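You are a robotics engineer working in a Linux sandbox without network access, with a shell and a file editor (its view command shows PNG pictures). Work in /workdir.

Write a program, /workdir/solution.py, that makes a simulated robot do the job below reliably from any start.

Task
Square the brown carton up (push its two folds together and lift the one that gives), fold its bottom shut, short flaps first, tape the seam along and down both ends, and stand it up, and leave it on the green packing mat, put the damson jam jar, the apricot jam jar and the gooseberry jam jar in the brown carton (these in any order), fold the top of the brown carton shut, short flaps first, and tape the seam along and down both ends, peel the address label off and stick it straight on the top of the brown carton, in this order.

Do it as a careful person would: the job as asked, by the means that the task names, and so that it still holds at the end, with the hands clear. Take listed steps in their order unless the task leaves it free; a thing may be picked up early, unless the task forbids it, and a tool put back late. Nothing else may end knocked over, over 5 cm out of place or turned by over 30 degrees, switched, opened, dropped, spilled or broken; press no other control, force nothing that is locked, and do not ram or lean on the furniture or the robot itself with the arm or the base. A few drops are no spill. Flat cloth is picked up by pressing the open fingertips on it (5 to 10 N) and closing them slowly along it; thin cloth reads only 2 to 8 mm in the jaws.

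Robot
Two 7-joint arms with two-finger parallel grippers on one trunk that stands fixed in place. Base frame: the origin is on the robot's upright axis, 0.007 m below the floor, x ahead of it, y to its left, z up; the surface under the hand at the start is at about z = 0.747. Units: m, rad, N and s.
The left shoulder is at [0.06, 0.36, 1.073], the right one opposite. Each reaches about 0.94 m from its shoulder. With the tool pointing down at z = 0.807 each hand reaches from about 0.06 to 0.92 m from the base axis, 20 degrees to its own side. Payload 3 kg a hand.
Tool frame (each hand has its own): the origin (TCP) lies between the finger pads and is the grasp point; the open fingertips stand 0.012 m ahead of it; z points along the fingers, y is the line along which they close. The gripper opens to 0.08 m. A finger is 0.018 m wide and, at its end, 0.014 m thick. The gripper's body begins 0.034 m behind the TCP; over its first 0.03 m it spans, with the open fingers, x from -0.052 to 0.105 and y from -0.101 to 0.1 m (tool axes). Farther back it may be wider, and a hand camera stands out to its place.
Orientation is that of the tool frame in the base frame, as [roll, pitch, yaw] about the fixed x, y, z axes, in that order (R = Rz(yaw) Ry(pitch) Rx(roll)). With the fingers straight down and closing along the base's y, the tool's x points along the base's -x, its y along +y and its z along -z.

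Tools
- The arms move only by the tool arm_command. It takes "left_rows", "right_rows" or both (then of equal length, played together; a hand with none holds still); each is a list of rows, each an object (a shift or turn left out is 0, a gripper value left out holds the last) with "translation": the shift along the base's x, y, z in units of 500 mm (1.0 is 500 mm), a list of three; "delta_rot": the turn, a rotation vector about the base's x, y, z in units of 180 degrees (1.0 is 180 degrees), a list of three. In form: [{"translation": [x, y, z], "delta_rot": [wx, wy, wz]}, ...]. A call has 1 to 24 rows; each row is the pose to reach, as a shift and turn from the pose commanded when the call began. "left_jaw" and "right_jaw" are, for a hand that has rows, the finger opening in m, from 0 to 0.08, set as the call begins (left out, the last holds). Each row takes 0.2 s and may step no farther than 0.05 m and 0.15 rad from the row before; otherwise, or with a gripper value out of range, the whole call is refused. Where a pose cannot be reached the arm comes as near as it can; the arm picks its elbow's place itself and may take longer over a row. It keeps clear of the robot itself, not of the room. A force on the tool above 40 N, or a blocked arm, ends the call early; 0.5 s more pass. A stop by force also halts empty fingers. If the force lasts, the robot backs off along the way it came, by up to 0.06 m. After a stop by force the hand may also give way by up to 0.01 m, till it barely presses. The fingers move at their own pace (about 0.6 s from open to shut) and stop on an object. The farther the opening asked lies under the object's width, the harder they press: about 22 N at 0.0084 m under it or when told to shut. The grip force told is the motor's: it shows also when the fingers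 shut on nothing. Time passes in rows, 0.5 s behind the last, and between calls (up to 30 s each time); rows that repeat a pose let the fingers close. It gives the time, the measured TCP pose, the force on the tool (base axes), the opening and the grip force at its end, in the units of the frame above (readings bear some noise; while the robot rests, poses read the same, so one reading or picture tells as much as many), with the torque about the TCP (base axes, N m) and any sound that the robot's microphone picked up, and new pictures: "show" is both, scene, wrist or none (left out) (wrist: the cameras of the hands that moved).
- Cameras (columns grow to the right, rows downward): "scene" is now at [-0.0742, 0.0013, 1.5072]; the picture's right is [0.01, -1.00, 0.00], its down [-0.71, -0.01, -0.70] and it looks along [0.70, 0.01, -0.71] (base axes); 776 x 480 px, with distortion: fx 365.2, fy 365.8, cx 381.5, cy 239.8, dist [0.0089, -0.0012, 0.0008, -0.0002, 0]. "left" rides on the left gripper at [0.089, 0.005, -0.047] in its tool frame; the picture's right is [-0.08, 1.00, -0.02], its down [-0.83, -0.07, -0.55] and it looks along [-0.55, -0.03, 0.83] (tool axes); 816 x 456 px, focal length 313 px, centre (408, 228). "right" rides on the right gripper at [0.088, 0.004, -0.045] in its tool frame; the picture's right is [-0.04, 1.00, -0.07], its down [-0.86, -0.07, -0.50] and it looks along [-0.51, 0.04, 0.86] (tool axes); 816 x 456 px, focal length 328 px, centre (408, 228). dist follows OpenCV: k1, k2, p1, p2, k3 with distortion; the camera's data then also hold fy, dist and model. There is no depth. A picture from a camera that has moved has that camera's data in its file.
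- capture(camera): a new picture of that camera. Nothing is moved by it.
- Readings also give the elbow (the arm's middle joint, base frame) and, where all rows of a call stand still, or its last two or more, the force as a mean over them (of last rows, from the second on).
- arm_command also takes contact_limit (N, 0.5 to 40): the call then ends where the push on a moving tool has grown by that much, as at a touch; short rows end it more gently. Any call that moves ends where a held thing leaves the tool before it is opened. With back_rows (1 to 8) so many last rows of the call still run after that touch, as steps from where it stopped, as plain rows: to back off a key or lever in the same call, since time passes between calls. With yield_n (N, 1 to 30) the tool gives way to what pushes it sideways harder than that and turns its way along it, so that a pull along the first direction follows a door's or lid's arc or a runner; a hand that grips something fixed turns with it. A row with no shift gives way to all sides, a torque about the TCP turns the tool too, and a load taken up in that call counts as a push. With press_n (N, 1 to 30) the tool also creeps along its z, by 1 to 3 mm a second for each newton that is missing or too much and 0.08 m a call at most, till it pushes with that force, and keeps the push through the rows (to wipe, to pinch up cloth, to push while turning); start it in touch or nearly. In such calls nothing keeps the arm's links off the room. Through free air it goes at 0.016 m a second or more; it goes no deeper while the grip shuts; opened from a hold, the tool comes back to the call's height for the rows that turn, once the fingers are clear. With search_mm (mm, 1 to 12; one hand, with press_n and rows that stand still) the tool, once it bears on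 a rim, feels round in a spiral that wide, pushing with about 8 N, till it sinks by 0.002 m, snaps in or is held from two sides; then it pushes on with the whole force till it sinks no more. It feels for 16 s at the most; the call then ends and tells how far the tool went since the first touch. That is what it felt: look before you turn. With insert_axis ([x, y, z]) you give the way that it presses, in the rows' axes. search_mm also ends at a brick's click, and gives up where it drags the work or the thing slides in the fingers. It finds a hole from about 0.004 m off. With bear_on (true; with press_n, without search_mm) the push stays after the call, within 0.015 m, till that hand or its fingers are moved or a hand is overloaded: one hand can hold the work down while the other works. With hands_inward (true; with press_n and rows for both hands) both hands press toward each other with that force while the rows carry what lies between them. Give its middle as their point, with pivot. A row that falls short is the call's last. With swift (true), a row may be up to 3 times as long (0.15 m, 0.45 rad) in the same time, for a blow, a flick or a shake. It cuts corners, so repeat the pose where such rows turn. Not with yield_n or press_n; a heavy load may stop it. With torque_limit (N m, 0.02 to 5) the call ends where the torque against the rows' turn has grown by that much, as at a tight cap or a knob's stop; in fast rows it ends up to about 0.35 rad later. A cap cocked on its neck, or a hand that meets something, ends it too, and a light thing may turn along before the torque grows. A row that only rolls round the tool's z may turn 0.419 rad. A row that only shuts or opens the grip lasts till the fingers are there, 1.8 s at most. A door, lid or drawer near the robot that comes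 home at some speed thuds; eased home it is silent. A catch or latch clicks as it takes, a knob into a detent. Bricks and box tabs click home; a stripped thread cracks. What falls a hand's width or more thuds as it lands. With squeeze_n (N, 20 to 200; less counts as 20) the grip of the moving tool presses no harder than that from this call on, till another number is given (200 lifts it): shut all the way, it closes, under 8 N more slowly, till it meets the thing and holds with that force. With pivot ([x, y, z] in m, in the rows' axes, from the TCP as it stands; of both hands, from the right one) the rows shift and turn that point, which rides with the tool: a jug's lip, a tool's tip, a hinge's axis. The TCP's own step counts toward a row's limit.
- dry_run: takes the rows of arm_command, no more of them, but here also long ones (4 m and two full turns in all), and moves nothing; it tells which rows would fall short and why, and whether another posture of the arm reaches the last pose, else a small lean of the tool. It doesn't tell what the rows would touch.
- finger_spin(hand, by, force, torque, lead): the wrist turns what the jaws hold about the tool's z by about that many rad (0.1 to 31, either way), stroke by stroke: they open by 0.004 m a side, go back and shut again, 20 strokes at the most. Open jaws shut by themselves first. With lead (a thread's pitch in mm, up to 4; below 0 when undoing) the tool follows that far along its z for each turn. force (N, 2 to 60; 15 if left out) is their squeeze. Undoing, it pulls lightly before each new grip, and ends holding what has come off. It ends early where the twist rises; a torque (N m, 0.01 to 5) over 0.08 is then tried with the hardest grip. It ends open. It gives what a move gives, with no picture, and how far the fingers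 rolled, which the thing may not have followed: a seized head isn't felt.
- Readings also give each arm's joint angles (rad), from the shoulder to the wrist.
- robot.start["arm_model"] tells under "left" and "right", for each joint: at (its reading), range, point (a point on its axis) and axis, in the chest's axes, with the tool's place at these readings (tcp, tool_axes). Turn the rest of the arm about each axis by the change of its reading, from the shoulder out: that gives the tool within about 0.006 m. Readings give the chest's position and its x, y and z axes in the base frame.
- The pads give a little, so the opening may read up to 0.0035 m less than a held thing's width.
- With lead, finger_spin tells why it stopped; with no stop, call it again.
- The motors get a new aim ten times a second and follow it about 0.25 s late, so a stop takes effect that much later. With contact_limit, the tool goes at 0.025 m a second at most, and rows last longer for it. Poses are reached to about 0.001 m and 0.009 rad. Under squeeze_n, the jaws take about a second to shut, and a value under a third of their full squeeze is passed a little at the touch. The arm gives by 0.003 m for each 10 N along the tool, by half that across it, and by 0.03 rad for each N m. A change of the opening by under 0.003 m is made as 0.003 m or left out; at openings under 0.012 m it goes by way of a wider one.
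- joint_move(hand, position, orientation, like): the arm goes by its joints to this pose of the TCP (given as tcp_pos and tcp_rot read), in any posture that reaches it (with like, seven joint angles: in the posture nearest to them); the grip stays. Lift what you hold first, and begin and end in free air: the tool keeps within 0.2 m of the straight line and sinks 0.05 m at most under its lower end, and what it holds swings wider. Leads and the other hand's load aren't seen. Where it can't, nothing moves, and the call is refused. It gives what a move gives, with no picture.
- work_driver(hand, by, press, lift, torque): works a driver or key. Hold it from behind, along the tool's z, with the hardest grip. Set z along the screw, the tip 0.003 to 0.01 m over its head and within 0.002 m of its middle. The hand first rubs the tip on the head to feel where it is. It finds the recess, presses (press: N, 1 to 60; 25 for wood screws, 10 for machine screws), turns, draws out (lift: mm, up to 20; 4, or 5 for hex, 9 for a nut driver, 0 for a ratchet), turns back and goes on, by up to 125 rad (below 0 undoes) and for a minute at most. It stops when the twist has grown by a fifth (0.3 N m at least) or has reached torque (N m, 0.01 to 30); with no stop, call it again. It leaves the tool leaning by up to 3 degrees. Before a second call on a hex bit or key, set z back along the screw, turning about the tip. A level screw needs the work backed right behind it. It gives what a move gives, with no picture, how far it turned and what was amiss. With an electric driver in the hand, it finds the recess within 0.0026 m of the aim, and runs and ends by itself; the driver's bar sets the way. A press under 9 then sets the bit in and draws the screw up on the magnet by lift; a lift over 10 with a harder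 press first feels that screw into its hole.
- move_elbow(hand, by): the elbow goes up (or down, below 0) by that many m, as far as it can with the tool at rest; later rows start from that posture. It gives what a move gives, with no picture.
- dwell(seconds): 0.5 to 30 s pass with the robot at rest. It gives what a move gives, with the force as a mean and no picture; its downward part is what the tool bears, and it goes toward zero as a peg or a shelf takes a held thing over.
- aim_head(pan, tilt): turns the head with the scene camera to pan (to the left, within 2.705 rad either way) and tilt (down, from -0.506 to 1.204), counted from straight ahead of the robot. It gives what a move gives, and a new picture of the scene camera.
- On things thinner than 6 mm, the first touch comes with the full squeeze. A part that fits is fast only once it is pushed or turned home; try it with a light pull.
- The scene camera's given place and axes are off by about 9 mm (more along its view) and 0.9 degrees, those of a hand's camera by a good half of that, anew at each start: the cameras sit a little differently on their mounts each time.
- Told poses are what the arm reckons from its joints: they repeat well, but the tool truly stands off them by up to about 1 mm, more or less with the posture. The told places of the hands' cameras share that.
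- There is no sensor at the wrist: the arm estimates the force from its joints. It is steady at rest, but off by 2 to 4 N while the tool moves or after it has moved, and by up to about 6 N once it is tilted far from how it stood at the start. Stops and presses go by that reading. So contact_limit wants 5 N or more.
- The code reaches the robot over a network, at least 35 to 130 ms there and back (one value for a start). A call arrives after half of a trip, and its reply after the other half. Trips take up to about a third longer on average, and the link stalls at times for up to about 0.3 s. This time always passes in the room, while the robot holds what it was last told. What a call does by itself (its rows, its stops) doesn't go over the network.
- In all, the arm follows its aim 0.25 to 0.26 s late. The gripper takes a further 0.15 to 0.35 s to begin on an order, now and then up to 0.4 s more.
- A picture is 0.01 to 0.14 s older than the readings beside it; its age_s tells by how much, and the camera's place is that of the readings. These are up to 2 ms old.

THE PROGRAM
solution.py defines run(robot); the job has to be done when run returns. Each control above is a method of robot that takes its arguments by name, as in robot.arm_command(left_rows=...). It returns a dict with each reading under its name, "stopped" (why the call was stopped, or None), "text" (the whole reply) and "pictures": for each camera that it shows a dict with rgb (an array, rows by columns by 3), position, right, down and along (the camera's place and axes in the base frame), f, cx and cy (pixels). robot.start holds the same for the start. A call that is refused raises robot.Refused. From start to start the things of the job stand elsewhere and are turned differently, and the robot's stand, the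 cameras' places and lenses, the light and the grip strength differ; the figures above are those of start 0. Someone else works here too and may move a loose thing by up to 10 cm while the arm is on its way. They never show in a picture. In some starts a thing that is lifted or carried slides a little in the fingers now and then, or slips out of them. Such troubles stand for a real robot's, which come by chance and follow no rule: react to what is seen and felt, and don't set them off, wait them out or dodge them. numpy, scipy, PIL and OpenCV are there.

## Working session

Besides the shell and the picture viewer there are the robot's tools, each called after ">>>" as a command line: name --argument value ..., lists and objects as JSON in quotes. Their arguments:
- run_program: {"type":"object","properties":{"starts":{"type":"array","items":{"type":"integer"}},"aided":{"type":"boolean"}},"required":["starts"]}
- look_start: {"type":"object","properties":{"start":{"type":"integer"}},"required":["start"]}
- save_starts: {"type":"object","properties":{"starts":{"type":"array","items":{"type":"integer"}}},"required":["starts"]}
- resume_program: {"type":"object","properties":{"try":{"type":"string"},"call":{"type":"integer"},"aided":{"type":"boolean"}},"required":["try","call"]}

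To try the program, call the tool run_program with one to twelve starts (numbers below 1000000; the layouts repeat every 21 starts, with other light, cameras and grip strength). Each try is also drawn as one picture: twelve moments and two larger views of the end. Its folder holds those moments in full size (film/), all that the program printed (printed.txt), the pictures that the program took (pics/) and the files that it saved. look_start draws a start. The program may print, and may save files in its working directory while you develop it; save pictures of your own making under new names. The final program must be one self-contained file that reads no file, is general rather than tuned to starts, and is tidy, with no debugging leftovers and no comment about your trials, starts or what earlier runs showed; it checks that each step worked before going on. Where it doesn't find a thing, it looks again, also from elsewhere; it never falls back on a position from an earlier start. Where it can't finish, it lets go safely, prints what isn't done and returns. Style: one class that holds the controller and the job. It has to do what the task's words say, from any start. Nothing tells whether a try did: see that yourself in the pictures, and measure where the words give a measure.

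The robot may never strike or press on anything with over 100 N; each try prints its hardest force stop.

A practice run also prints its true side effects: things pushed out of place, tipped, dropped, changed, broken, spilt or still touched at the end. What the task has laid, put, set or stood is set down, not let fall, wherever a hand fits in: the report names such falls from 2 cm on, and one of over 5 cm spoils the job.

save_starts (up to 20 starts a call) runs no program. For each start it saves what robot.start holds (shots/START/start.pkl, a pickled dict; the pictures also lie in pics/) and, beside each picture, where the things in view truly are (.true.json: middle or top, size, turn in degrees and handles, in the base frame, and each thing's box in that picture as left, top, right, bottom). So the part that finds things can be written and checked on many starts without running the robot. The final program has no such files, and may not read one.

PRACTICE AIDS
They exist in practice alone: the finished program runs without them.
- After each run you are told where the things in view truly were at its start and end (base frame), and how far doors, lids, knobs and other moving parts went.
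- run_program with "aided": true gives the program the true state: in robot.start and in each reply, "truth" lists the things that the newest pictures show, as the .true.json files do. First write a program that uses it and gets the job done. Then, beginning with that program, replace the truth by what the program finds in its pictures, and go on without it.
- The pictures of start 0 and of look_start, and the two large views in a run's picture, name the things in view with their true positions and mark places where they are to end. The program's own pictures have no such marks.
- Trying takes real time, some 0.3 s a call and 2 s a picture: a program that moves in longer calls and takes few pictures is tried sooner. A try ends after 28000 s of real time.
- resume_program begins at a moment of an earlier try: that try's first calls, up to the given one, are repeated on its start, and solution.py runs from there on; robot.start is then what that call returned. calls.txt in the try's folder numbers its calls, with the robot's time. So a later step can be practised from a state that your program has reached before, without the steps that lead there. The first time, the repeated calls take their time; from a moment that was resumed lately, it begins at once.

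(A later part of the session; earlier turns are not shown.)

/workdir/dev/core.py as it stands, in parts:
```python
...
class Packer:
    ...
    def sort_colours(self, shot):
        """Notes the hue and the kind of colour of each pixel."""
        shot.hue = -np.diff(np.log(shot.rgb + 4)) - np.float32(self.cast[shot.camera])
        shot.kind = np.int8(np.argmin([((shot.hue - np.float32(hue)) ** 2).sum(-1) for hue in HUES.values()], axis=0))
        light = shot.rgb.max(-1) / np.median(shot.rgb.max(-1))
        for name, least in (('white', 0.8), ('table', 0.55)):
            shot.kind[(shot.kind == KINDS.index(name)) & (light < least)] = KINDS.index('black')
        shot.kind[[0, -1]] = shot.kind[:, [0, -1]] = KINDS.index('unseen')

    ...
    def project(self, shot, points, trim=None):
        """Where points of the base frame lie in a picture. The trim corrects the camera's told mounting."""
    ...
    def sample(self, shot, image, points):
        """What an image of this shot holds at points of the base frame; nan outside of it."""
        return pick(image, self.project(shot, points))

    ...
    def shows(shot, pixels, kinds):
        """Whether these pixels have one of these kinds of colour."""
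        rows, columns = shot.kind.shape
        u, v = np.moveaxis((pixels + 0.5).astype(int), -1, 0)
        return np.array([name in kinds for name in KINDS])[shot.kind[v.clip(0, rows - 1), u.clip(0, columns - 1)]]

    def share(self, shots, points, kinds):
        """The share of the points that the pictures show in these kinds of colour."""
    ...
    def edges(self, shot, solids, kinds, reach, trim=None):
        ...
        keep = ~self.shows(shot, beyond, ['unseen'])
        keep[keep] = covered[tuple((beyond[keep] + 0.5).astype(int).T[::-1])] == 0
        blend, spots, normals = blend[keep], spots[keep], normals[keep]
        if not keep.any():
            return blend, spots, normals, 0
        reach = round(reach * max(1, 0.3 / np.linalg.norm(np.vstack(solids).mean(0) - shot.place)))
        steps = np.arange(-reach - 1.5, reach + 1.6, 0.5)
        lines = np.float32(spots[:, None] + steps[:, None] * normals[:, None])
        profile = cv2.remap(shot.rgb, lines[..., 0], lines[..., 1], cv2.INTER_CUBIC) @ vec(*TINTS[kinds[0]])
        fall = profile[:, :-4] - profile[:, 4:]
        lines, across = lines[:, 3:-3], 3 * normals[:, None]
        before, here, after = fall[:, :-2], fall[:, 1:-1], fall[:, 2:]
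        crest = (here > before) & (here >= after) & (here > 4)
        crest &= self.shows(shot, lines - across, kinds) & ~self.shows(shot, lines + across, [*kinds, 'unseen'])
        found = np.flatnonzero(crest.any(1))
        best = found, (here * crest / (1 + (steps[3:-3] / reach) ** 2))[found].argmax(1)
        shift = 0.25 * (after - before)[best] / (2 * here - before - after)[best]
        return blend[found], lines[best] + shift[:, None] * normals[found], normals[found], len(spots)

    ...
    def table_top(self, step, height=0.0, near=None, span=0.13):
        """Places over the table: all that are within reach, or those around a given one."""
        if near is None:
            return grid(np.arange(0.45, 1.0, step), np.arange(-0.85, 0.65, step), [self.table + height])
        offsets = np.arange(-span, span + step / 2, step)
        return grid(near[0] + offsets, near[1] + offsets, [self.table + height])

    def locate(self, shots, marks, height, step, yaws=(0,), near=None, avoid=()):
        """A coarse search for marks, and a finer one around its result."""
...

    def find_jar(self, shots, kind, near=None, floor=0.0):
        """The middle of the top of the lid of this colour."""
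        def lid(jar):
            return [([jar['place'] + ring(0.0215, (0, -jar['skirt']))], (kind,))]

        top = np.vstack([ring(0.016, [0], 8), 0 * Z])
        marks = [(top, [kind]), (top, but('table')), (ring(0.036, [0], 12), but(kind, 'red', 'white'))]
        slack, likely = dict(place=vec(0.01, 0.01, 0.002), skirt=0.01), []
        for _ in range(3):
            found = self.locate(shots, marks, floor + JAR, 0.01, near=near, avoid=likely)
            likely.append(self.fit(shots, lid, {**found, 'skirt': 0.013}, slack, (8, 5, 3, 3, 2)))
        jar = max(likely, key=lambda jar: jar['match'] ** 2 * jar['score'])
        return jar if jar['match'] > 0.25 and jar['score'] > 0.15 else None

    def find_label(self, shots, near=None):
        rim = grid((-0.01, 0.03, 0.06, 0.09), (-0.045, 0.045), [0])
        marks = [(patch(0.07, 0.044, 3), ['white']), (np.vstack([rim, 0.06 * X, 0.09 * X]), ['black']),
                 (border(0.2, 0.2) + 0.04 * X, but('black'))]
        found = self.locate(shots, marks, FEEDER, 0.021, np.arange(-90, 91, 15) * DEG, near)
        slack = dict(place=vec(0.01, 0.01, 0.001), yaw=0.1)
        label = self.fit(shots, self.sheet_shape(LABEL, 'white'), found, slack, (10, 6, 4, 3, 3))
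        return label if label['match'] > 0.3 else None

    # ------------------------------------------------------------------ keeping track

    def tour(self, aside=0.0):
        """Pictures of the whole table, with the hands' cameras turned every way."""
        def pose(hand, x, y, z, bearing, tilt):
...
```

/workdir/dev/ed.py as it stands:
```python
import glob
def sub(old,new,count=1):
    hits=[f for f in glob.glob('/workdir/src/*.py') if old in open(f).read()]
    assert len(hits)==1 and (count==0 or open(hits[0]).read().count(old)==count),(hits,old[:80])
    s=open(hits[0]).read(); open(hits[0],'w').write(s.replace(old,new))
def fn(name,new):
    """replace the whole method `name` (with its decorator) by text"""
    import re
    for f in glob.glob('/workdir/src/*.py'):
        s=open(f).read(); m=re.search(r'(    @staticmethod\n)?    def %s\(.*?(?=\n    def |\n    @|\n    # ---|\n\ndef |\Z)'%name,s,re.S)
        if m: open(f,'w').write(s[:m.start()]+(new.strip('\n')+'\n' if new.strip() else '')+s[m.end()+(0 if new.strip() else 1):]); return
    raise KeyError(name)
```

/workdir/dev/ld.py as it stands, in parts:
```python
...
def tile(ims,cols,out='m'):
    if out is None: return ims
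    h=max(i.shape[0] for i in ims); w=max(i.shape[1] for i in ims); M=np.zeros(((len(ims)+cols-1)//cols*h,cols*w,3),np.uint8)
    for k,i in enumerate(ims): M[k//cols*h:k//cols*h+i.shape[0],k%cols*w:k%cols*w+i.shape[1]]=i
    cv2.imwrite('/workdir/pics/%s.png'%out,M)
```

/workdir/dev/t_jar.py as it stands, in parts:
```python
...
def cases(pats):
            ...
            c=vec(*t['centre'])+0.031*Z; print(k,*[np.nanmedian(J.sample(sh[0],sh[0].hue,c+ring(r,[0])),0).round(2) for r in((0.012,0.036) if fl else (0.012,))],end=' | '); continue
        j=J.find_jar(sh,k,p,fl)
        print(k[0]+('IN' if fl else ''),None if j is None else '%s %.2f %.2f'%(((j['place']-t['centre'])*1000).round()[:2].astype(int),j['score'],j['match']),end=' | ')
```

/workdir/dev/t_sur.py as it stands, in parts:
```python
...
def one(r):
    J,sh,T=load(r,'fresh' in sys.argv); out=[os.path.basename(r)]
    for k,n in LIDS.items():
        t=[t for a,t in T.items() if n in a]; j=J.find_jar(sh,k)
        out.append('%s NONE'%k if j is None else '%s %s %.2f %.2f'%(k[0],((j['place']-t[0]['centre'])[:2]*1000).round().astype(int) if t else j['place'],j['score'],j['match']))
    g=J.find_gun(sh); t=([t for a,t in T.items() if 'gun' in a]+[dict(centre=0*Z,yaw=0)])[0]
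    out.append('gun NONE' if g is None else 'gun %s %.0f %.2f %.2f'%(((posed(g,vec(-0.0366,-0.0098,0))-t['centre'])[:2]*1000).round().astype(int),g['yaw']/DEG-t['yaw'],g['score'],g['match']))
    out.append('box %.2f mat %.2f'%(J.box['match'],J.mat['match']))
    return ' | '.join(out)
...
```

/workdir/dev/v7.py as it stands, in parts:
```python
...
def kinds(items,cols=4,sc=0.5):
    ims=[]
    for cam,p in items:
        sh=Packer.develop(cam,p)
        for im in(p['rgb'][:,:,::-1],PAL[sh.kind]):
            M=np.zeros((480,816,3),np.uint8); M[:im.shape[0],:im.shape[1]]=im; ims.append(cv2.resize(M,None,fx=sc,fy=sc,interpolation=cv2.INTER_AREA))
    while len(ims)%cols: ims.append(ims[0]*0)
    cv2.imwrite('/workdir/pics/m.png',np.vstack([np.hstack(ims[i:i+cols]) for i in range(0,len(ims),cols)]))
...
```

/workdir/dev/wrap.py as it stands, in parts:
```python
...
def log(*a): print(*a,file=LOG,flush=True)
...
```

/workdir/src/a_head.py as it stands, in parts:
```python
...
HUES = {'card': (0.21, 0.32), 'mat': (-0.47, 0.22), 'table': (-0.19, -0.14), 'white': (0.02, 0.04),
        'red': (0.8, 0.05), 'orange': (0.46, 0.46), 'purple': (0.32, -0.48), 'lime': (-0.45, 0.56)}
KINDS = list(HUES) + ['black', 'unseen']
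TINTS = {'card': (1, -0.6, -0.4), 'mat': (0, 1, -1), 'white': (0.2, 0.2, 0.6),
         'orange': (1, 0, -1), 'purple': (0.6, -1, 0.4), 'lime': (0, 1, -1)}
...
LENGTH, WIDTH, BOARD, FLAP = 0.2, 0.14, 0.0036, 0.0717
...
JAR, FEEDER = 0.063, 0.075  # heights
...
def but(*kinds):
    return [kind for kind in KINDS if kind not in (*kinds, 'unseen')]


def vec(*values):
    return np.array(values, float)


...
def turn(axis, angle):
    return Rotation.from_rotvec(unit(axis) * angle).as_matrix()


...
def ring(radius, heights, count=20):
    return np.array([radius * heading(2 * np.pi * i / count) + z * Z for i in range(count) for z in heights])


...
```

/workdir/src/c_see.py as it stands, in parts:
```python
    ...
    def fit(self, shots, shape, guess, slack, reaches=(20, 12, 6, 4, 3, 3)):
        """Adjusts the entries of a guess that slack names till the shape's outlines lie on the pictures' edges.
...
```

View /workdir/pics/m.png

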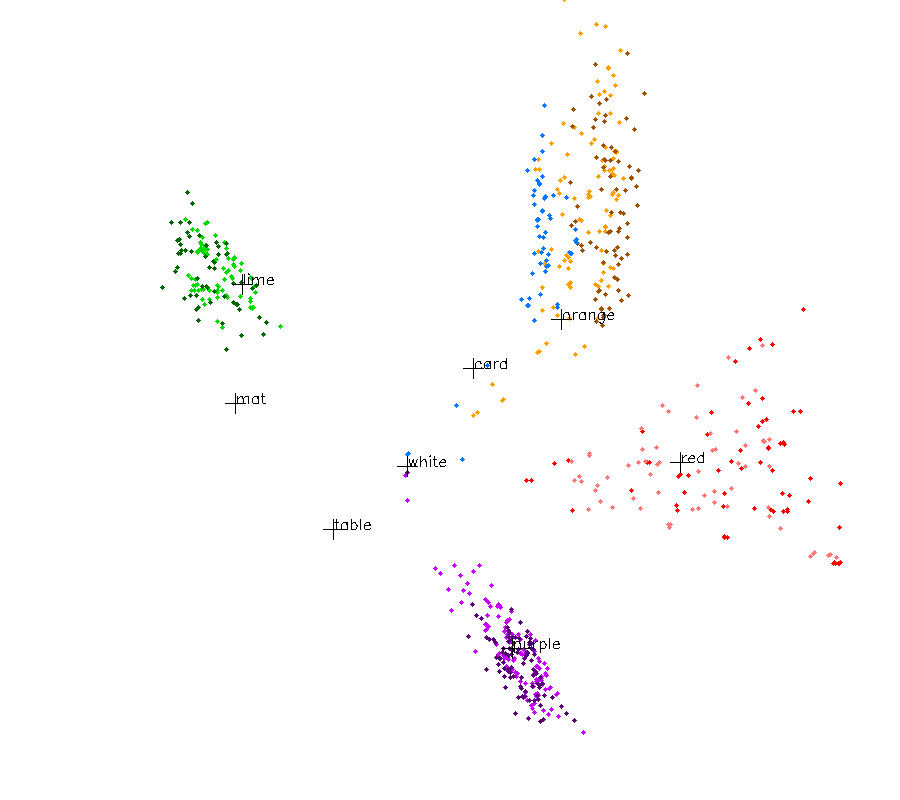

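View /workdir/runs/056_start0/film.png

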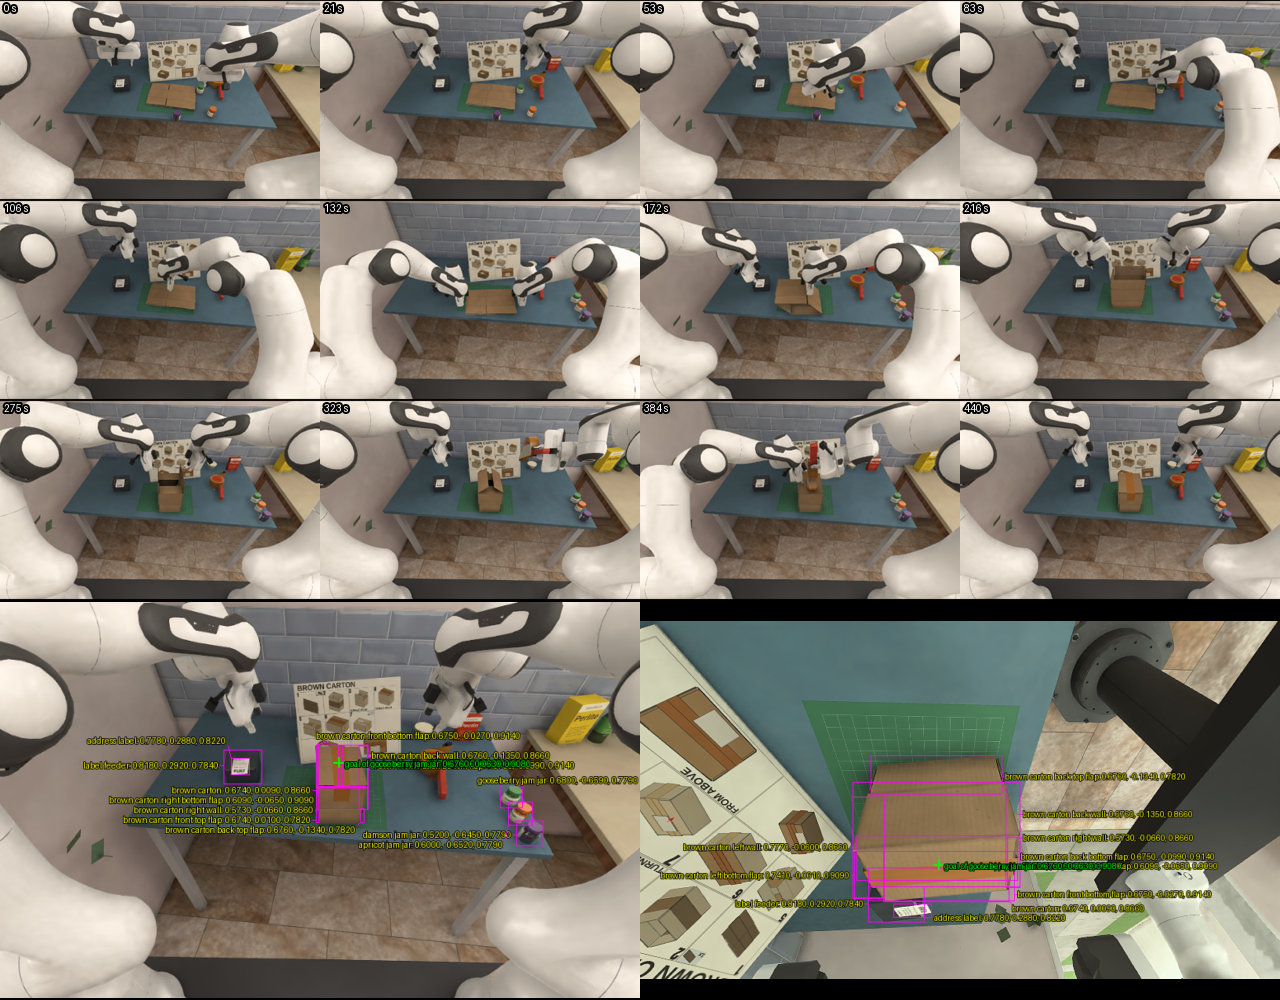

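```bash
cd /workdir/dev && export OMP_NUM_THREADS=1; cat > _e.py <<'EOF'
from ed import *
sub("'orange': (0.46, 0.46), 'purple': (0.32, -0.48), 'lime': (-0.45, 0.56)}","'orange': (0.5, 0.6), 'purple': (0.28, -0.42), 'lime': (-0.45, 0.56)}")
fn('find_jar','''
    def find_jar(self, shots, kind, near=None, floor=0.0):
        """The middle of the top of the lid of this colour. Glare may whiten the top, but not the lid's side."""
        top = np.vstack([ring(0.016, [0], 8), 0 * Z])
        marks = [(np.vstack([top, ring(0.02, [-0.007], 16)]), [kind]), (top, but('table', 'black')),
                 (ring(0.038, [0], 12), but(kind, 'red'))]
        likely = []
        for _ in range(3):
            places = self.table_top(0.001, floor + JAR, self.locate(shots, marks, floor + JAR, 0.01, (0,), near, likely)['place'], 0.02)
            scores = self.agreement(shots, marks, places) ** 0.3 * self.roundness(shots, places, 0.0215)
            likely.append({'place': places[scores.argmax()], 'match': scores.max()})
        jar = max(likely, key=lambda jar: jar['match'])
        jar['score']=sorted(j['match'] for j in likely)[1]
        return jar if jar['match'] > 0.05 else None

    def roundness(self, shots, places, radius):
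        """How clearly the pictures show a plain level disc at each of the places; near pictures count more."""
        total, weights = 0, 1e-9
        for shot in shots:
            distance = np.linalg.norm(places[0] - shot.place)
            gap = max(0.0015, 1.5 * distance / shot.focal[0])
            rings = places[:, None, None] + np.array([ring(radius + k * gap, [0]) for k in (-3, -1, 1)])
            steps = np.tanh(abs(np.diff(np.log(self.sample(shot, shot.rgb, rings) + 10), axis=1)).max(-1) / 0.2)
            clear = (steps[:, 1] - steps[:, 0]).mean(1)
            total, weights = total + np.nan_to_num(clear) / distance ** 2, weights + np.isfinite(clear).any() / distance ** 2
        return total / weights
''')
fn('search','''
    def agreement(self, shots, marks, places, yaw=0.0):
        """How well all marks (points, kinds of colour) agree with the pictures at each of the places."""
        return np.prod([self.share(shots, places[:, None] + points @ turn(Z, yaw).T, kinds) for points, kinds in marks], axis=0)

    def search(self, shots, marks, places, yaws):
        scores = np.array([self.agreement(shots, marks, places, yaw) for yaw in yaws])
        i, j = np.unravel_index(scores.argmax(), scores.shape)
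        return {'place': places[j].copy(), 'yaw': yaws[i], 'score': scores[i, j]}
''')
EOF
python3 _e.py; time python3 t_jar.py '049*' '05[012]*'; echo; time python3 t_sur.py fresh | cut -c4-
```

```text
049_start0: o [-2  1] 0.12 0.40 | 
049_start20: p [-3  0] 0.05 0.38 | o [-7  0] 0.17 0.32 | l [-3 -1] 0.14 0.30 | 
049_start8: o [-6  0] 0.18 0.41 | l [-3  0] 0.14 0.63 | p [ 2 -1] 0.11 0.51 | 
050_start0: o [-1  0] 0.10 0.45 | p [0 0] 0.10 0.60 | l [-1  0] 0.10 0.47 | 
050_start14: p [-2  0] 0.14 0.39 | l [4 2] 0.09 0.32 | 
050_start20: p [-3 -1] 0.05 0.29 | o [-6 -2] 0.17 0.33 | l [-6 -1] 0.12 0.24 | 
050_start8: o [-6  0] 0.17 0.42 | l [-4  0] 0.13 0.54 | p [ 3 -1] 0.13 0.56 | 
051_start0: p [ 0 -1] 0.10 0.44 | pIN [-2 -1] 0.15 0.33 | o [0 0] 0.22 0.26 | 
052_start0: o [-2 -1] 0.09 0.39 | p [ 0 -1] 0.13 0.50 | l [-1 -1] 0.10 0.51 | 
052_start14: o [-4  2] 0.15 0.33 | p [-2  0] 0.11 0.42 | l [4 2] 0.10 0.33 | p [-4  3] 0.13 0.20 | 
052_start20: p [-2 -1] 0.06 0.44 | o [-6 -1] 0.17 0.29 | l [-3 -1] 0.14 0.31 | 
052_start5: o [-2  0] 0.16 0.42 | p [-2 -1] 0.15 0.57 | l [ 0 -2] 0.10 0.53 | p [0 0] 0.15 0.44 | pIN [-1  1] 0.10 0.44 | o [ -67 -137] 0.18 0.24 | oIN [-141   21] 0.37 0.53 | o [2 1] 0.53 0.74 | 
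_start42 | p [ 0 -1] 0.06 0.33 | o [-3  4] 0.08 0.19 | l [-1  0] 0.03 0.34 | gun [-1  0] 0 0.52 0.68 | box 0.89 mat 0.61
_start43 | p [-1 -2] 0.04 0.18 | o [-2  0] 0.10 0.22 | l [-4  1] 0.12 0.15 | gun [-1 -2] -1 0.91 0.70 | box 0.86 mat 0.46
_start44 | p [-1 -1] 0.04 0.48 | o [ 0 -1] 0.09 0.41 | l [-2 -1] 0.05 0.30 | gun [ 0 -1] 0 0.46 0.72 | box 0.70 mat 0.65
_start45 | p [-2  1] 0.03 0.28 | o [ 1 -1] 0.09 0.17 | l [-1  0] 0.05 0.13 | gun [ 1 -1] 0 0.41 0.67 | box 0.83 mat 0.66
_start46 | p [0 1] 0.05 0.48 | o [2 2] 0.13 0.21 | l [ 1 -1] 0.04 0.35 | gun [0 1] 0 0.35 0.63 | box 0.87 mat 0.81
_start47 | p [-2  0] 0.03 0.44 | o [-1 -1] 0.10 0.31 | l [0 1] 0.07 0.52 | gun [0 0] -1 0.63 0.69 | box 0.89 mat 0.63
_start48 | p [ 1 -1] 0.05 0.29 | o [0 0] 0.10 0.23 | l [-2 -2] 0.05 0.26 | gun [-1  0] 0 0.47 0.68 | box 0.88 mat 0.55
_start49 | p [0 0] 0.05 0.52 | o [ 0 -2] 0.09 0.34 | l [-1  0] 0.05 0.27 | gun [ 887 -352] 57 0.36 0.50 | box 0.79 mat 0.61
_start50 | p [-5  1] 0.11 0.17 | o [-3  3] 0.12 0.19 | l [-3  0] 0.05 0.34 | gun [-2  0] -0 0.53 0.70 | box 0.90 mat 0.53
_start51 | p [0 0] 0.05 0.47 | o [-2  0] 0.10 0.35 | l [-1  0] 0.06 0.49 | gun [-1 -1] -0 0.48 0.65 | box 0.80 mat 0.64
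_start52 | p [ 0 -2] 0.06 0.32 | o [-4  0] 0.17 0.28 | l [ 1 -2] 0.10 0.18 | gun [-1 -1] 0 0.66 0.81 | box 0.83 mat 0.60
_start53 | p [0 0] 0.02 0.32 | o [-2 -1] 0.12 0.20 | l [-2  1] 0.06 0.20 | gun [0 1] -1 0.50 0.66 | box 0.88 mat 0.56
_start54 | p [-1 -1] 0.07 0.20 | o [1 3] 0.09 0.16 | l [-11   2] 0.07 0.18 | gun [ 814 -527] 0 0.48 0.67 | box 0.70 mat 0.67
_start55 | p [0 0] 0.06 0.58 | o [1 0] 0.05 0.42 | l [0 0] 0.06 0.55 | gun [ 851 -417] 62 0.60 0.72 | box 0.79 mat 0.51
_start56 | p [-1  0] 0.05 0.14 | o [0 2] 0.12 0.13 | l [-2 -1] 0.06 0.16 | gun [-1  0] -1 0.42 0.64 | box 0.76 mat 0.57
_start57 | p [0 1] 0.06 0.15 | o [0 0] 0.14 0.22 | l [-3  1] 0.04 0.24 | gun [0 0] -0 0.50 0.66 | box 0.84 mat 0.48
_start58 | p [-1  0] 0.09 0.28 | o [-1 -1] 0.08 0.22 | l [-1  2] 0.04 0.21 | gun [1 0] 0 0.43 0.72 | box 0.85 mat 0.80
_start59 | p [0 1] 0.03 0.17 | o [0 4] 0.13 0.16 | l [-2  0] 0.03 0.12 | gun [ 851 -494] -62 0.75 0.69 | box 0.87 mat 0.74
_start60 | p [0 0] 0.04 0.56 | o [ 1 -1] 0.13 0.35 | l [-1  1] 0.04 0.15 | gun [ 1 -1] 1 0.72 0.77 | box 0.85 mat 0.74
_start61 | p [-3 -3] 0.04 0.20 | o [-1  0] 0.08 0.19 | l [-3 -1] 0.05 0.19 | gun [0 0] -0 0.39 0.66 | box 0.92 mat 0.88
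_start62 | p [ 0 -1] 0.05 0.27 | o [1 1] 0.20 0.23 | l [ 0 -1] 0.05 0.27 | gun [ 1 -1] -0 0.45 0.68 | box 0.84 mat 0.61
_start0 | p [0 0] 0.06 0.32 | o [-1  0] 0.10 0.23 | l [ 0 -1] 0.05 0.33 | gun [-1 -1] 0 0.75 0.78 | box 0.88 mat 0.60
_start20 | p [-2  0] 0.04 0.30 | o [-1  0] 0.12 0.23 | l [-1 -1] 0.11 0.25 | gun [ 0 -1] -0 0.89 0.70 | box 0.88 mat 0.67
_start8 | p [-2  1] 0.04 0.40 | o [-1  1] 0.10 0.26 | l [-1  1] 0.07 0.42 | gun [-1  1] -0 0.25 0.69 | box 0.89 mat 0.60
_start0 | p [0 0] 0.06 0.32 | o [-1  0] 0.11 0.23 | l [ 0 -1] 0.05 0.34 | gun [-1 -1] 0 0.71 0.77 | box 0.89 mat 0.60
_start14 | p [-1 -2] 0.04 0.22 | o [-140 -411] 0.10 0.13 | l [-1  0] 0.05 0.24 | gun [ 859 -360] 3 0.42 0.65 | box 0.66 mat 0.57
_start20 | p [-2  0] 0.04 0.29 | o [-1  0] 0.14 0.22 | l [-2 -2] 0.14 0.26 | gun [ 0 -1] -0 0.89 0.70 | box 0.88 mat 0.66
_start8 | p [-2  0] 0.04 0.41 | o [-1  1] 0.10 0.26 | l [-1  1] 0.04 0.43 | gun [-1  0] 0 0.28 0.69 | box 0.89 mat 0.59
_start0 | p [0 0] 0.06 0.33 | o [-1  0] 0.09 0.24 | l [ 0 -2] 0.06 0.33 | gun [-1 -1] 0 0.75 0.77 | box 0.89 mat 0.60
_start14 | p [ 0 -3] 0.05 0.21 | o [ -18 -397] 0.11 0.12 | l [-1 -1] 0.06 0.24 | gun [ 859 -360] 3 0.42 0.66 | box 0.66 mat 0.57
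_start20 | p [-2  0] 0.04 0.29 | o [-1  0] 0.13 0.23 | l [-1 -1] 0.12 0.25 | gun [ 0 -1] -0 0.89 0.71 | box 0.87 mat 0.67
_start5 | p [-2 -2] 0.05 0.36 | o [-1 -2] 0.12 0.27 | l [0 0] 0.09 0.31 | gun [-1  0] -1 0.37 0.61 | box 0.87 mat 0.62
real	0m28.456s
user	0m27.749s
sys	0m0.907s

real	2m48.554s
user	5m25.545s
sys	0m2.378s
```

```bash
cd /workdir/dev && export OMP_NUM_THREADS=1; cp ../src/c_see.py c_see_round.py; cat > _e.py <<'EOF'
from ed import *
fn('roundness','')
fn('find_jar','''
    def find_jar(self, shots, kind, near=None, floor=0.0):
        """The middle of the top of the lid of this colour. Glare may whiten the top, but not the lid's side."""
        def lid(jar):
            return [([jar['place'] + ring(0.0215, (0, -jar['skirt']))], (kind,))]

        marks = [(ring(0.0195, [-0.005], 16), [kind]), (ring(0.014, [0], 6), but('table', 'black')),
                 (ring(0.038, [0], 12), but(kind, 'red'))]
        slack, likely = dict(place=vec(0.01, 0.01, 0.002), skirt=0.001), []
        for _ in range(3):
            found = self.locate(shots, marks, floor + JAR, 0.008, near=near, avoid=likely)
            likely.append(self.fit(shots, lid, {**found, 'skirt': 0.013}, slack, (8, 5, 3, 3, 2)))
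        jar = max(likely, key=lambda jar: jar['match'] ** 2 * jar['score'])
        jar['alt']=sorted([(j['score'],j['match']) for j in likely],key=lambda a:a[0]*a[1]**2)[1]
        return jar if jar['match'] > 0.05 and jar['score'] > 0.05 else None
''')
EOF
python3 _e.py; sed -i "s/'%s %.2f %.2f'%(((j\['place'\]-t\['centre'\])\*1000).round()\[:2\].astype(int),j\['score'\],j\['match'\])/'%s %.2f %.2f (%.2f %.2f) s%.0f'%(((j['place']-t['centre'])*1000).round()[:2].astype(int),j['score'],j['match'],*j.get('alt',(0,0)),j['skirt']*1e3)/" t_jar.py;  python3 t_jar.py '049*8' '05[12]*'
```

```text
049_start8: o [-9 -1] 0.86 0.30 (0.51 0.16) s13 | l [-9 -1] 0.70 0.44 (0.09 0.02) s13 | p [7 0] 0.79 0.27 (0.13 0.10) s13 | 
051_start0: p [ 1 -1] 0.78 0.82 (0.07 0.02) s13 | pIN [-1  0] 0.76 0.53 (0.00 0.00) s13 | o [-5  3] 0.41 0.27 (0.14 0.03) s13 | 
052_start0: o [1 0] 0.76 0.83 (0.12 0.03) s13 | p [2 1] 0.81 0.89 (0.08 0.01) s13 | l [-8 -1] 0.70 0.24 (0.04 0.11) s14 | 
052_start14: o [3 1] 0.47 0.65 (0.24 0.12) s13 | p [-6 -1] 0.86 0.33 (0.09 0.02) s14 | l [1 0] 0.45 0.45 (0.00 0.00) s13 | p [-5  3] 0.38 0.29 (0.14 0.02) s13 | 
052_start20: p [-6 -1] 0.86 0.33 (0.10 0.01) s13 | o [0 0] 0.72 0.69 (0.39 0.18) s13 | l [-7 -1] 0.67 0.38 (0.09 0.03) s13 | 
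052_start5: o [-8 -2] 0.81 0.24 (0.20 0.13) s14 | p [-2 -1] 0.86 0.83 (0.00 0.00) s13 | l [2 0] 0.72 0.50 (0.14 0.01) s13 | p [-6  2] 0.43 0.33 (0.13 0.02) s13 | pIN [-1  0] 0.78 0.66 (0.00 0.00) s13 | o [-6  2] 0.32 0.31 (0.31 0.15) s13 | oIN [-136   19] 0.75 0.64 (0.72 0.42) s13 | o [-131   21] 0.77 0.68 (0.79 0.35) s13 | 
```

```bash
cd /workdir/dev && export OMP_NUM_THREADS=1; cat > t_j4.py <<'EOF'
from t_jar import *
ims=[]
PAL=np.array([(90,130,180),(60,140,40),(150,120,70),(255,255,255),(0,0,255),(0,140,255),(200,0,160),(0,255,120),(0,0,0),(50,50,50)],np.uint8)
for R,L,J,sh,k,t,p in cases(sys.argv[1:]):
    fl=0 if L.who=='home_in' else 2*BOARD
    j=J.find_jar(sh,k,p,fl); c0=vec(*t['centre'])+0.031*Z
    c=J.project(sh[0],c0); im=np.uint8(sh[0].rgb[...,::-1].clip(0,255)).copy(); km=PAL[sh[0].kind]
    for I in (im,km):
      if j:
        for z in(0,-j.get('skirt',0.013)): cv2.polylines(I,[np.int32(J.project(sh[0],j['place']+ring(0.0215,[z])))],True,(255,255,0),1)
    im=np.vstack([cv2.getRectSubPix(I,(190,190),tuple(map(float,c-(0,15)))) for I in (im,km)])
    cv2.putText(im,'%s %d'%(R.name.replace('start',''),L.n),(2,12),0,0.4,(0,0,255)); ims.append(im)
tile(ims,7)
EOF
python3 t_j4.py '051*' '052*5' '052*20'
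```

```text
(no output)
```

View /workdir/pics/m.png

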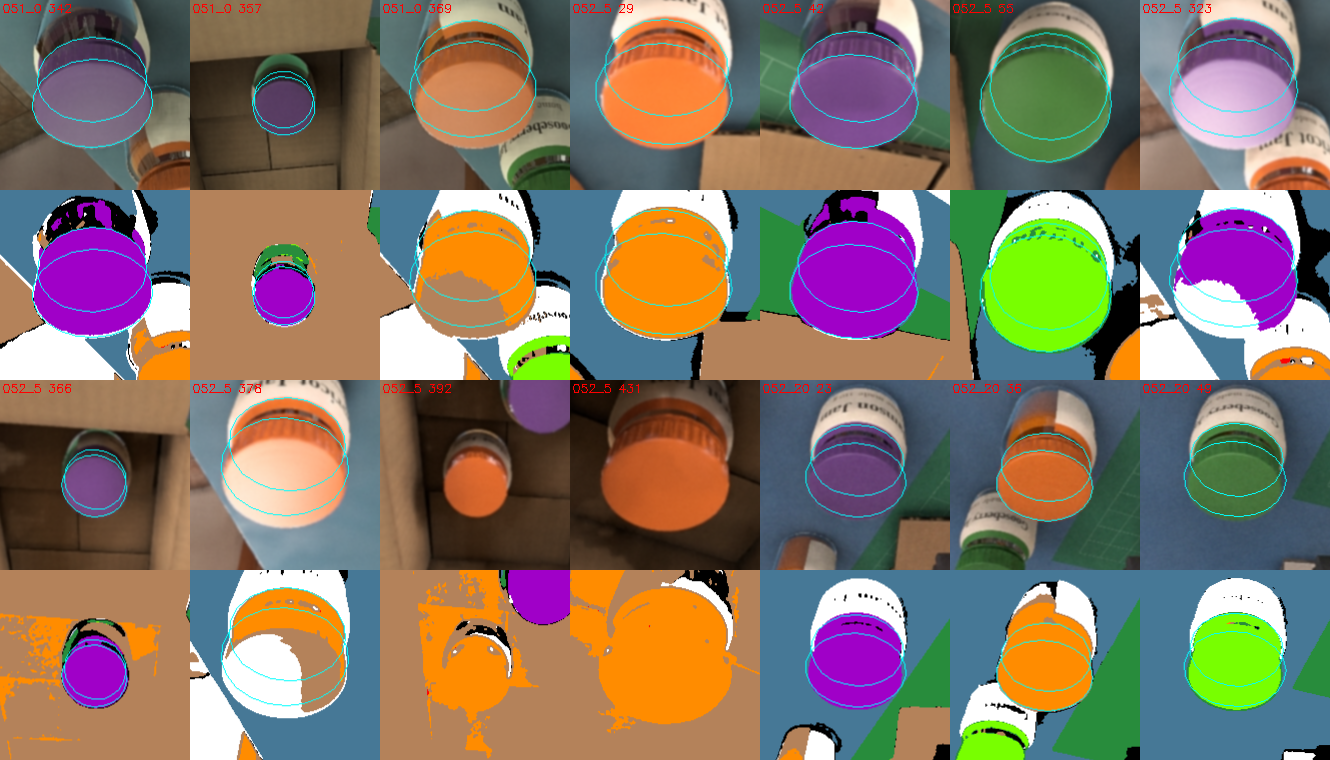

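```bash
cd /workdir/dev && export OMP_NUM_THREADS=1; cat > _e.py <<'EOF'
from ed import *
sub("""        shot.kind[[0, -1]] =""","""        shot.kind[(shot.kind == KINDS.index('orange')) & (shot.rgb[..., 0] < 90)] = KINDS.index('card')
        shot.kind[[0, -1]] =""")
sub("""        profile = cv2.remap(shot.rgb, lines[..., 0], lines[..., 1], cv2.INTER_CUBIC) @ vec(*TINTS[kinds[0]])
        fall = profile[:, :-4] - profile[:, 4:]
""","""        profile = cv2.remap(shot.rgb, lines[..., 0], lines[..., 1], cv2.INTER_CUBIC)
        fall = profile[:, :-4] - profile[:, 4:]
        fall = fall @ vec(*TINTS[kinds[0]]) if kinds else abs(fall).max(2)
""")
sub("""        crest &= self.shows(shot, lines - across, kinds) & ~self.shows(shot, lines + across, [*kinds, 'unseen'])
""","""        if kinds:
            crest &= self.shows(shot, lines - across, kinds) & ~self.shows(shot, lines + across, [*kinds, 'unseen'])
""")
fn('find_jar','''
    def find_jar(self, shots, kind, near=None, floor=0.0):
        """The middle of the top of the lid of this colour. Glare may whiten the top, but not the lid's side."""
        def lid(kinds, jar):
            return [([jar['place'] + ring(0.0215, (0, -jar['skirt']))], kinds)]

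        marks = [(ring(0.0195, [-0.005], 16), [kind]), (ring(0.014, [0], 6), but('table', 'black')),
                 (ring(0.038, [0], 12), but(kind, 'red'))]
        slack, likely = dict(place=vec(0.01, 0.01, 0.002), skirt=0.01), []
        for _ in range(3):
            found = self.locate(shots, marks, floor + JAR, 0.009, near=near, avoid=likely)
            likely.append(self.fit(shots, partial(lid, [kind]), {**found, 'skirt': 0.016}, slack, (8, 5, 3, 3, 2)))
        jar = max(likely, key=lambda jar: jar['match'] ** 2 * jar['score'])
        jar['alt']=sorted([(j['score'],j['match']) for j in likely],key=lambda a:a[0]*a[1]**2)[1]
        jar['m0']=jar['match']; jar['p0']=jar['place']
        if jar['match'] < 0.05 or jar['score'] < 0.05:
            return None
        return self.fit(shots, partial(lid, []), jar, slack, (8, 5, 3, 2))
''')
s=open('t_jar.py').read()
a=s.index("        print(k[0]+('IN'")
s=s[:a]+"""        e=lambda p:((p-t['centre'])*1000).round()[:2].astype(int)
        print(k[0]+('IN' if fl else ''),None if j is None else '%s>%s %.2f %.2f>%.2f (%.2f %.2f)'%(e(j.get('p0',j['place'])),e(j['place']),j['score'],j.get('m0',0),j['match'],*j.get('alt',(0,0))),end=' | ')
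"""
open('t_jar.py','w').write(s)
s=open('t_sur.py').read()
s=s.replace("'%s %s %.2f %.2f'%(k[0]","'%s %s %.2f %.2f (%.2f %.2f)'%(k[0]").replace("j['score'],j['match']))","j['score'],j.get('m0',j['match']),*j.get('alt',(0,0))))")
open('t_sur.py','w').write(s)
EOF
python3 _e.py; python3 t_jar.py '049*8' '05[12]*'; echo; python3 t_sur.py | sed -E 's/ +/ /g; s/\| gun.*//' | cut -c10-
```

```text
049_start8: o [-3  0]>[-3  0] 0.81 0.77>0.80 (0.52 0.32) | l [-3  0]>[-3  0] 0.67 0.88>0.83 (0.20 0.11) | p [2 0]>[2 0] 0.77 0.85>0.85 (0.00 0.00) | 
051_start0: p [ 1 -1]>[ 2 -2] 0.78 0.83>0.83 (0.03 0.01) | pIN [ 1 -1]>[ 0 -1] 0.70 0.65>0.47 (0.00 0.00) | o [1 0]>[1 0] 0.39 0.48>0.81 (0.16 0.05) | 
052_start0: o [1 0]>[1 0] 0.70 0.75>0.83 (0.10 0.03) | p [2 0]>[2 1] 0.78 0.67>0.79 (0.08 0.01) | l [0 0]>[1 0] 0.70 0.78>0.85 (0.16 0.02) | 
052_start14: o [2 1]>[4 1] 0.47 0.69>0.89 (0.18 0.25) | p [0 1]>[1 1] 0.81 0.72>0.83 (0.19 0.37) | l [0 0]>[2 0] 0.40 0.64>0.67 (0.00 0.00) | p [ 4 -1]>[1 1] 0.07 0.24>0.80 (0.32 0.05) | 
052_start20: p [-2  0]>[-2  0] 0.84 0.89>0.92 (0.09 0.01) | o [-2  0]>[-1  0] 0.72 0.69>0.74 (0.21 0.16) | l [-2  0]>[-2 -1] 0.70 0.78>0.90 (0.12 0.01) | 
052_start5: o [-2  0]>[-2  0] 0.78 0.83>0.87 (0.21 0.20) | p [-1 -1]>[-2 -1] 0.84 0.82>0.86 (0.14 0.05) | l [ 0 -1]>[1 0] 0.72 0.80>0.84 (0.13 0.03) | p [-1  1]>[-1  0] 0.40 0.59>0.82 (0.16 0.10) | pIN [-1  0]>[0 0] 0.81 0.90>0.95 (0.13 0.20) | o [-128 -148]>[-132 -151] 0.37 0.43>0.58 (0.34 0.38) | oIN [-3  1]>[-3  1] 0.86 0.75>0.94 (0.75 0.77) | o [1 1]>[-1  0] 0.86 0.70>0.84 (0.77 0.59) | 
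42 | p [0 0] 0.83 0.80 (0.06 0.02) | o [-1 1] 0.52 0.75 (0.42 0.22) | l [-1 0] 0.59 0.68 (0.12 0.09) 
43 | p [ 0 -1] 0.77 0.77 (0.09 0.07) | o [ 0 -1] 0.70 0.90 (0.46 0.30) | l [ 0 -1] 0.52 0.56 (0.17 0.09) 
44 | p [ 0 -1] 0.89 0.78 (0.02 0.00) | o [0 0] 0.72 0.74 (0.30 0.08) | l [-2 0] 0.57 0.76 (0.16 0.05) 
45 | p [-1 0] 0.86 0.68 (0.05 0.01) | o [ 0 -1] 0.60 0.74 (0.24 0.14) | l [ 1 -1] 0.55 0.73 (0.08 0.03) 
46 | p [1 0] 0.82 0.61 (0.04 0.02) | o [0 1] 0.59 0.55 (0.48 0.26) | l [0 0] 0.64 0.69 (0.14 0.07) 
47 | p [-1 0] 0.69 0.66 (0.04 0.01) | o [-1 -1] 0.71 0.73 (0.49 0.17) | l [0 0] 0.75 0.69 (0.14 0.09) 
48 | p [ 1 -1] 0.75 0.76 (0.05 0.02) | o [0 0] 0.67 0.70 (0.45 0.30) | l [ 1 -1] 0.45 0.63 (0.08 0.10) 
49 | p [-1 0] 0.84 0.75 (0.10 0.11) | o [0 0] 0.67 0.71 (0.26 0.15) | l [0 0] 0.51 0.53 (0.08 0.06) 
50 | p [-3 1] 0.73 0.68 (0.09 0.09) | o [-2 0] 0.74 0.68 (0.21 0.09) | l [-1 -1] 0.57 0.70 (0.06 0.09) 
51 | p [0 0] 0.85 0.85 (0.11 0.13) | o [-1 -1] 0.74 0.78 (0.49 0.33) | l [ 0 -1] 0.74 0.68 (0.14 0.06) 
52 | p [-1 0] 0.84 0.77 (0.09 0.02) | o [ 0 -1] 0.72 0.72 (0.30 0.18) | l [ 0 -1] 0.57 0.52 (0.09 0.08) 
53 | p [0 1] 0.79 0.63 (0.05 0.01) | o [0 0] 0.68 0.74 (0.35 0.20) | l [-1 1] 0.57 0.66 (0.08 0.18) 
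54 | p [ 0 -1] 0.82 0.75 (0.08 0.10) | o [-1 0] 0.61 0.63 (0.37 0.24) | l [-2 0] 0.54 0.58 (0.17 0.10) 
55 | p [ 0 -1] 0.83 0.67 (0.06 0.01) | o [ 0 -1] 0.81 0.75 (0.38 0.32) | l [-1 -1] 0.74 0.67 (0.09 0.16) 
56 | p [0 0] 0.86 0.79 (0.09 0.02) | o [1 1] 0.52 0.61 (0.46 0.21) | l [0 0] 0.44 0.60 (0.06 0.06) 
57 | p [ 0 -1] 0.80 0.79 (0.06 0.08) | o [0 0] 0.50 0.68 (0.33 0.18) | l [-1 -1] 0.58 0.70 (0.17 0.06) 
58 | p [0 0] 0.78 0.82 (0.07 0.04) | o [ 0 -1] 0.51 0.65 (0.37 0.26) | l [0 1] 0.48 0.48 (0.06 0.01) 
59 | p [0 1] 0.84 0.74 (0.07 0.11) | o [1 1] 0.58 0.69 (0.43 0.29) | l [1 0] 0.50 0.50 (0.08 0.02) 
60 | p [ 1 -1] 0.85 0.69 (0.14 0.10) | o [1 0] 0.71 0.76 (0.43 0.22) | l [1 1] 0.53 0.63 (0.09 0.07) 
61 | p [-1 0] 0.69 0.70 (0.06 0.03) | o [-1 0] 0.58 0.70 (0.46 0.21) | l [-1 0] 0.50 0.59 (0.14 0.09) 
62 | p [ 0 -1] 0.62 0.76 (0.04 0.03) | o [1 0] 0.59 0.69 (0.46 0.18) | l [1 0] 0.58 0.72 (0.13 0.07) 
0 | p [0 0] 0.69 0.65 (0.08 0.03) | o [-1 1] 0.64 0.67 (0.37 0.20) | l [-1 -1] 0.61 0.70 (0.11 0.09) 
20 | p [-1 -1] 0.73 0.75 (0.05 0.07) | o [1 0] 0.77 0.78 (0.48 0.17) | l [0 0] 0.57 0.78 (0.17 0.08) 
8 | p [-2 0] 0.73 0.64 (0.16 0.16) | o [-1 -1] 0.78 0.66 (0.42 0.29) | l [0 0] 0.57 0.62 (0.15 0.08) 
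0 | p [0 0] 0.69 0.67 (0.05 0.02) | o [-1 1] 0.64 0.66 (0.37 0.22) | l [-1 -1] 0.62 0.70 (0.10 0.09) 
14 | p [1 0] 0.85 0.73 (0.09 0.03) | o [2 1] 0.42 0.45 (0.38 0.18) | l [1 0] 0.50 0.60 (0.08 0.05) 
20 | p [-1 -1] 0.76 0.76 (0.05 0.01) | o [1 0] 0.74 0.80 (0.49 0.17) | l [0 0] 0.55 0.76 (0.18 0.11) 
8 | p [-2 0] 0.75 0.70 (0.15 0.18) | o [-1 0] 0.77 0.66 (0.40 0.27) | l [ 0 -1] 0.56 0.62 (0.14 0.07) 
0 | p [0 0] 0.68 0.67 (0.09 0.03) | o [-1 1] 0.65 0.66 (0.37 0.19) | l [-1 -1] 0.63 0.71 (0.11 0.08) 
14 | p [1 0] 0.81 0.78 (0.09 0.04) | o [2 1] 0.40 0.43 (0.40 0.15) | l [1 0] 0.50 0.60 (0.07 0.06) 
20 | p [-1 0] 0.73 0.77 (0.05 0.01) | o [1 0] 0.76 0.80 (0.49 0.15) | l [0 0] 0.54 0.78 (0.17 0.11) 
5 | p [-1 0] 0.74 0.75 (0.14 0.02) | o [-1 0] 0.66 0.63 (0.43 0.23) | l [0 0] 0.56 0.60 (0.08 0.06) 
```

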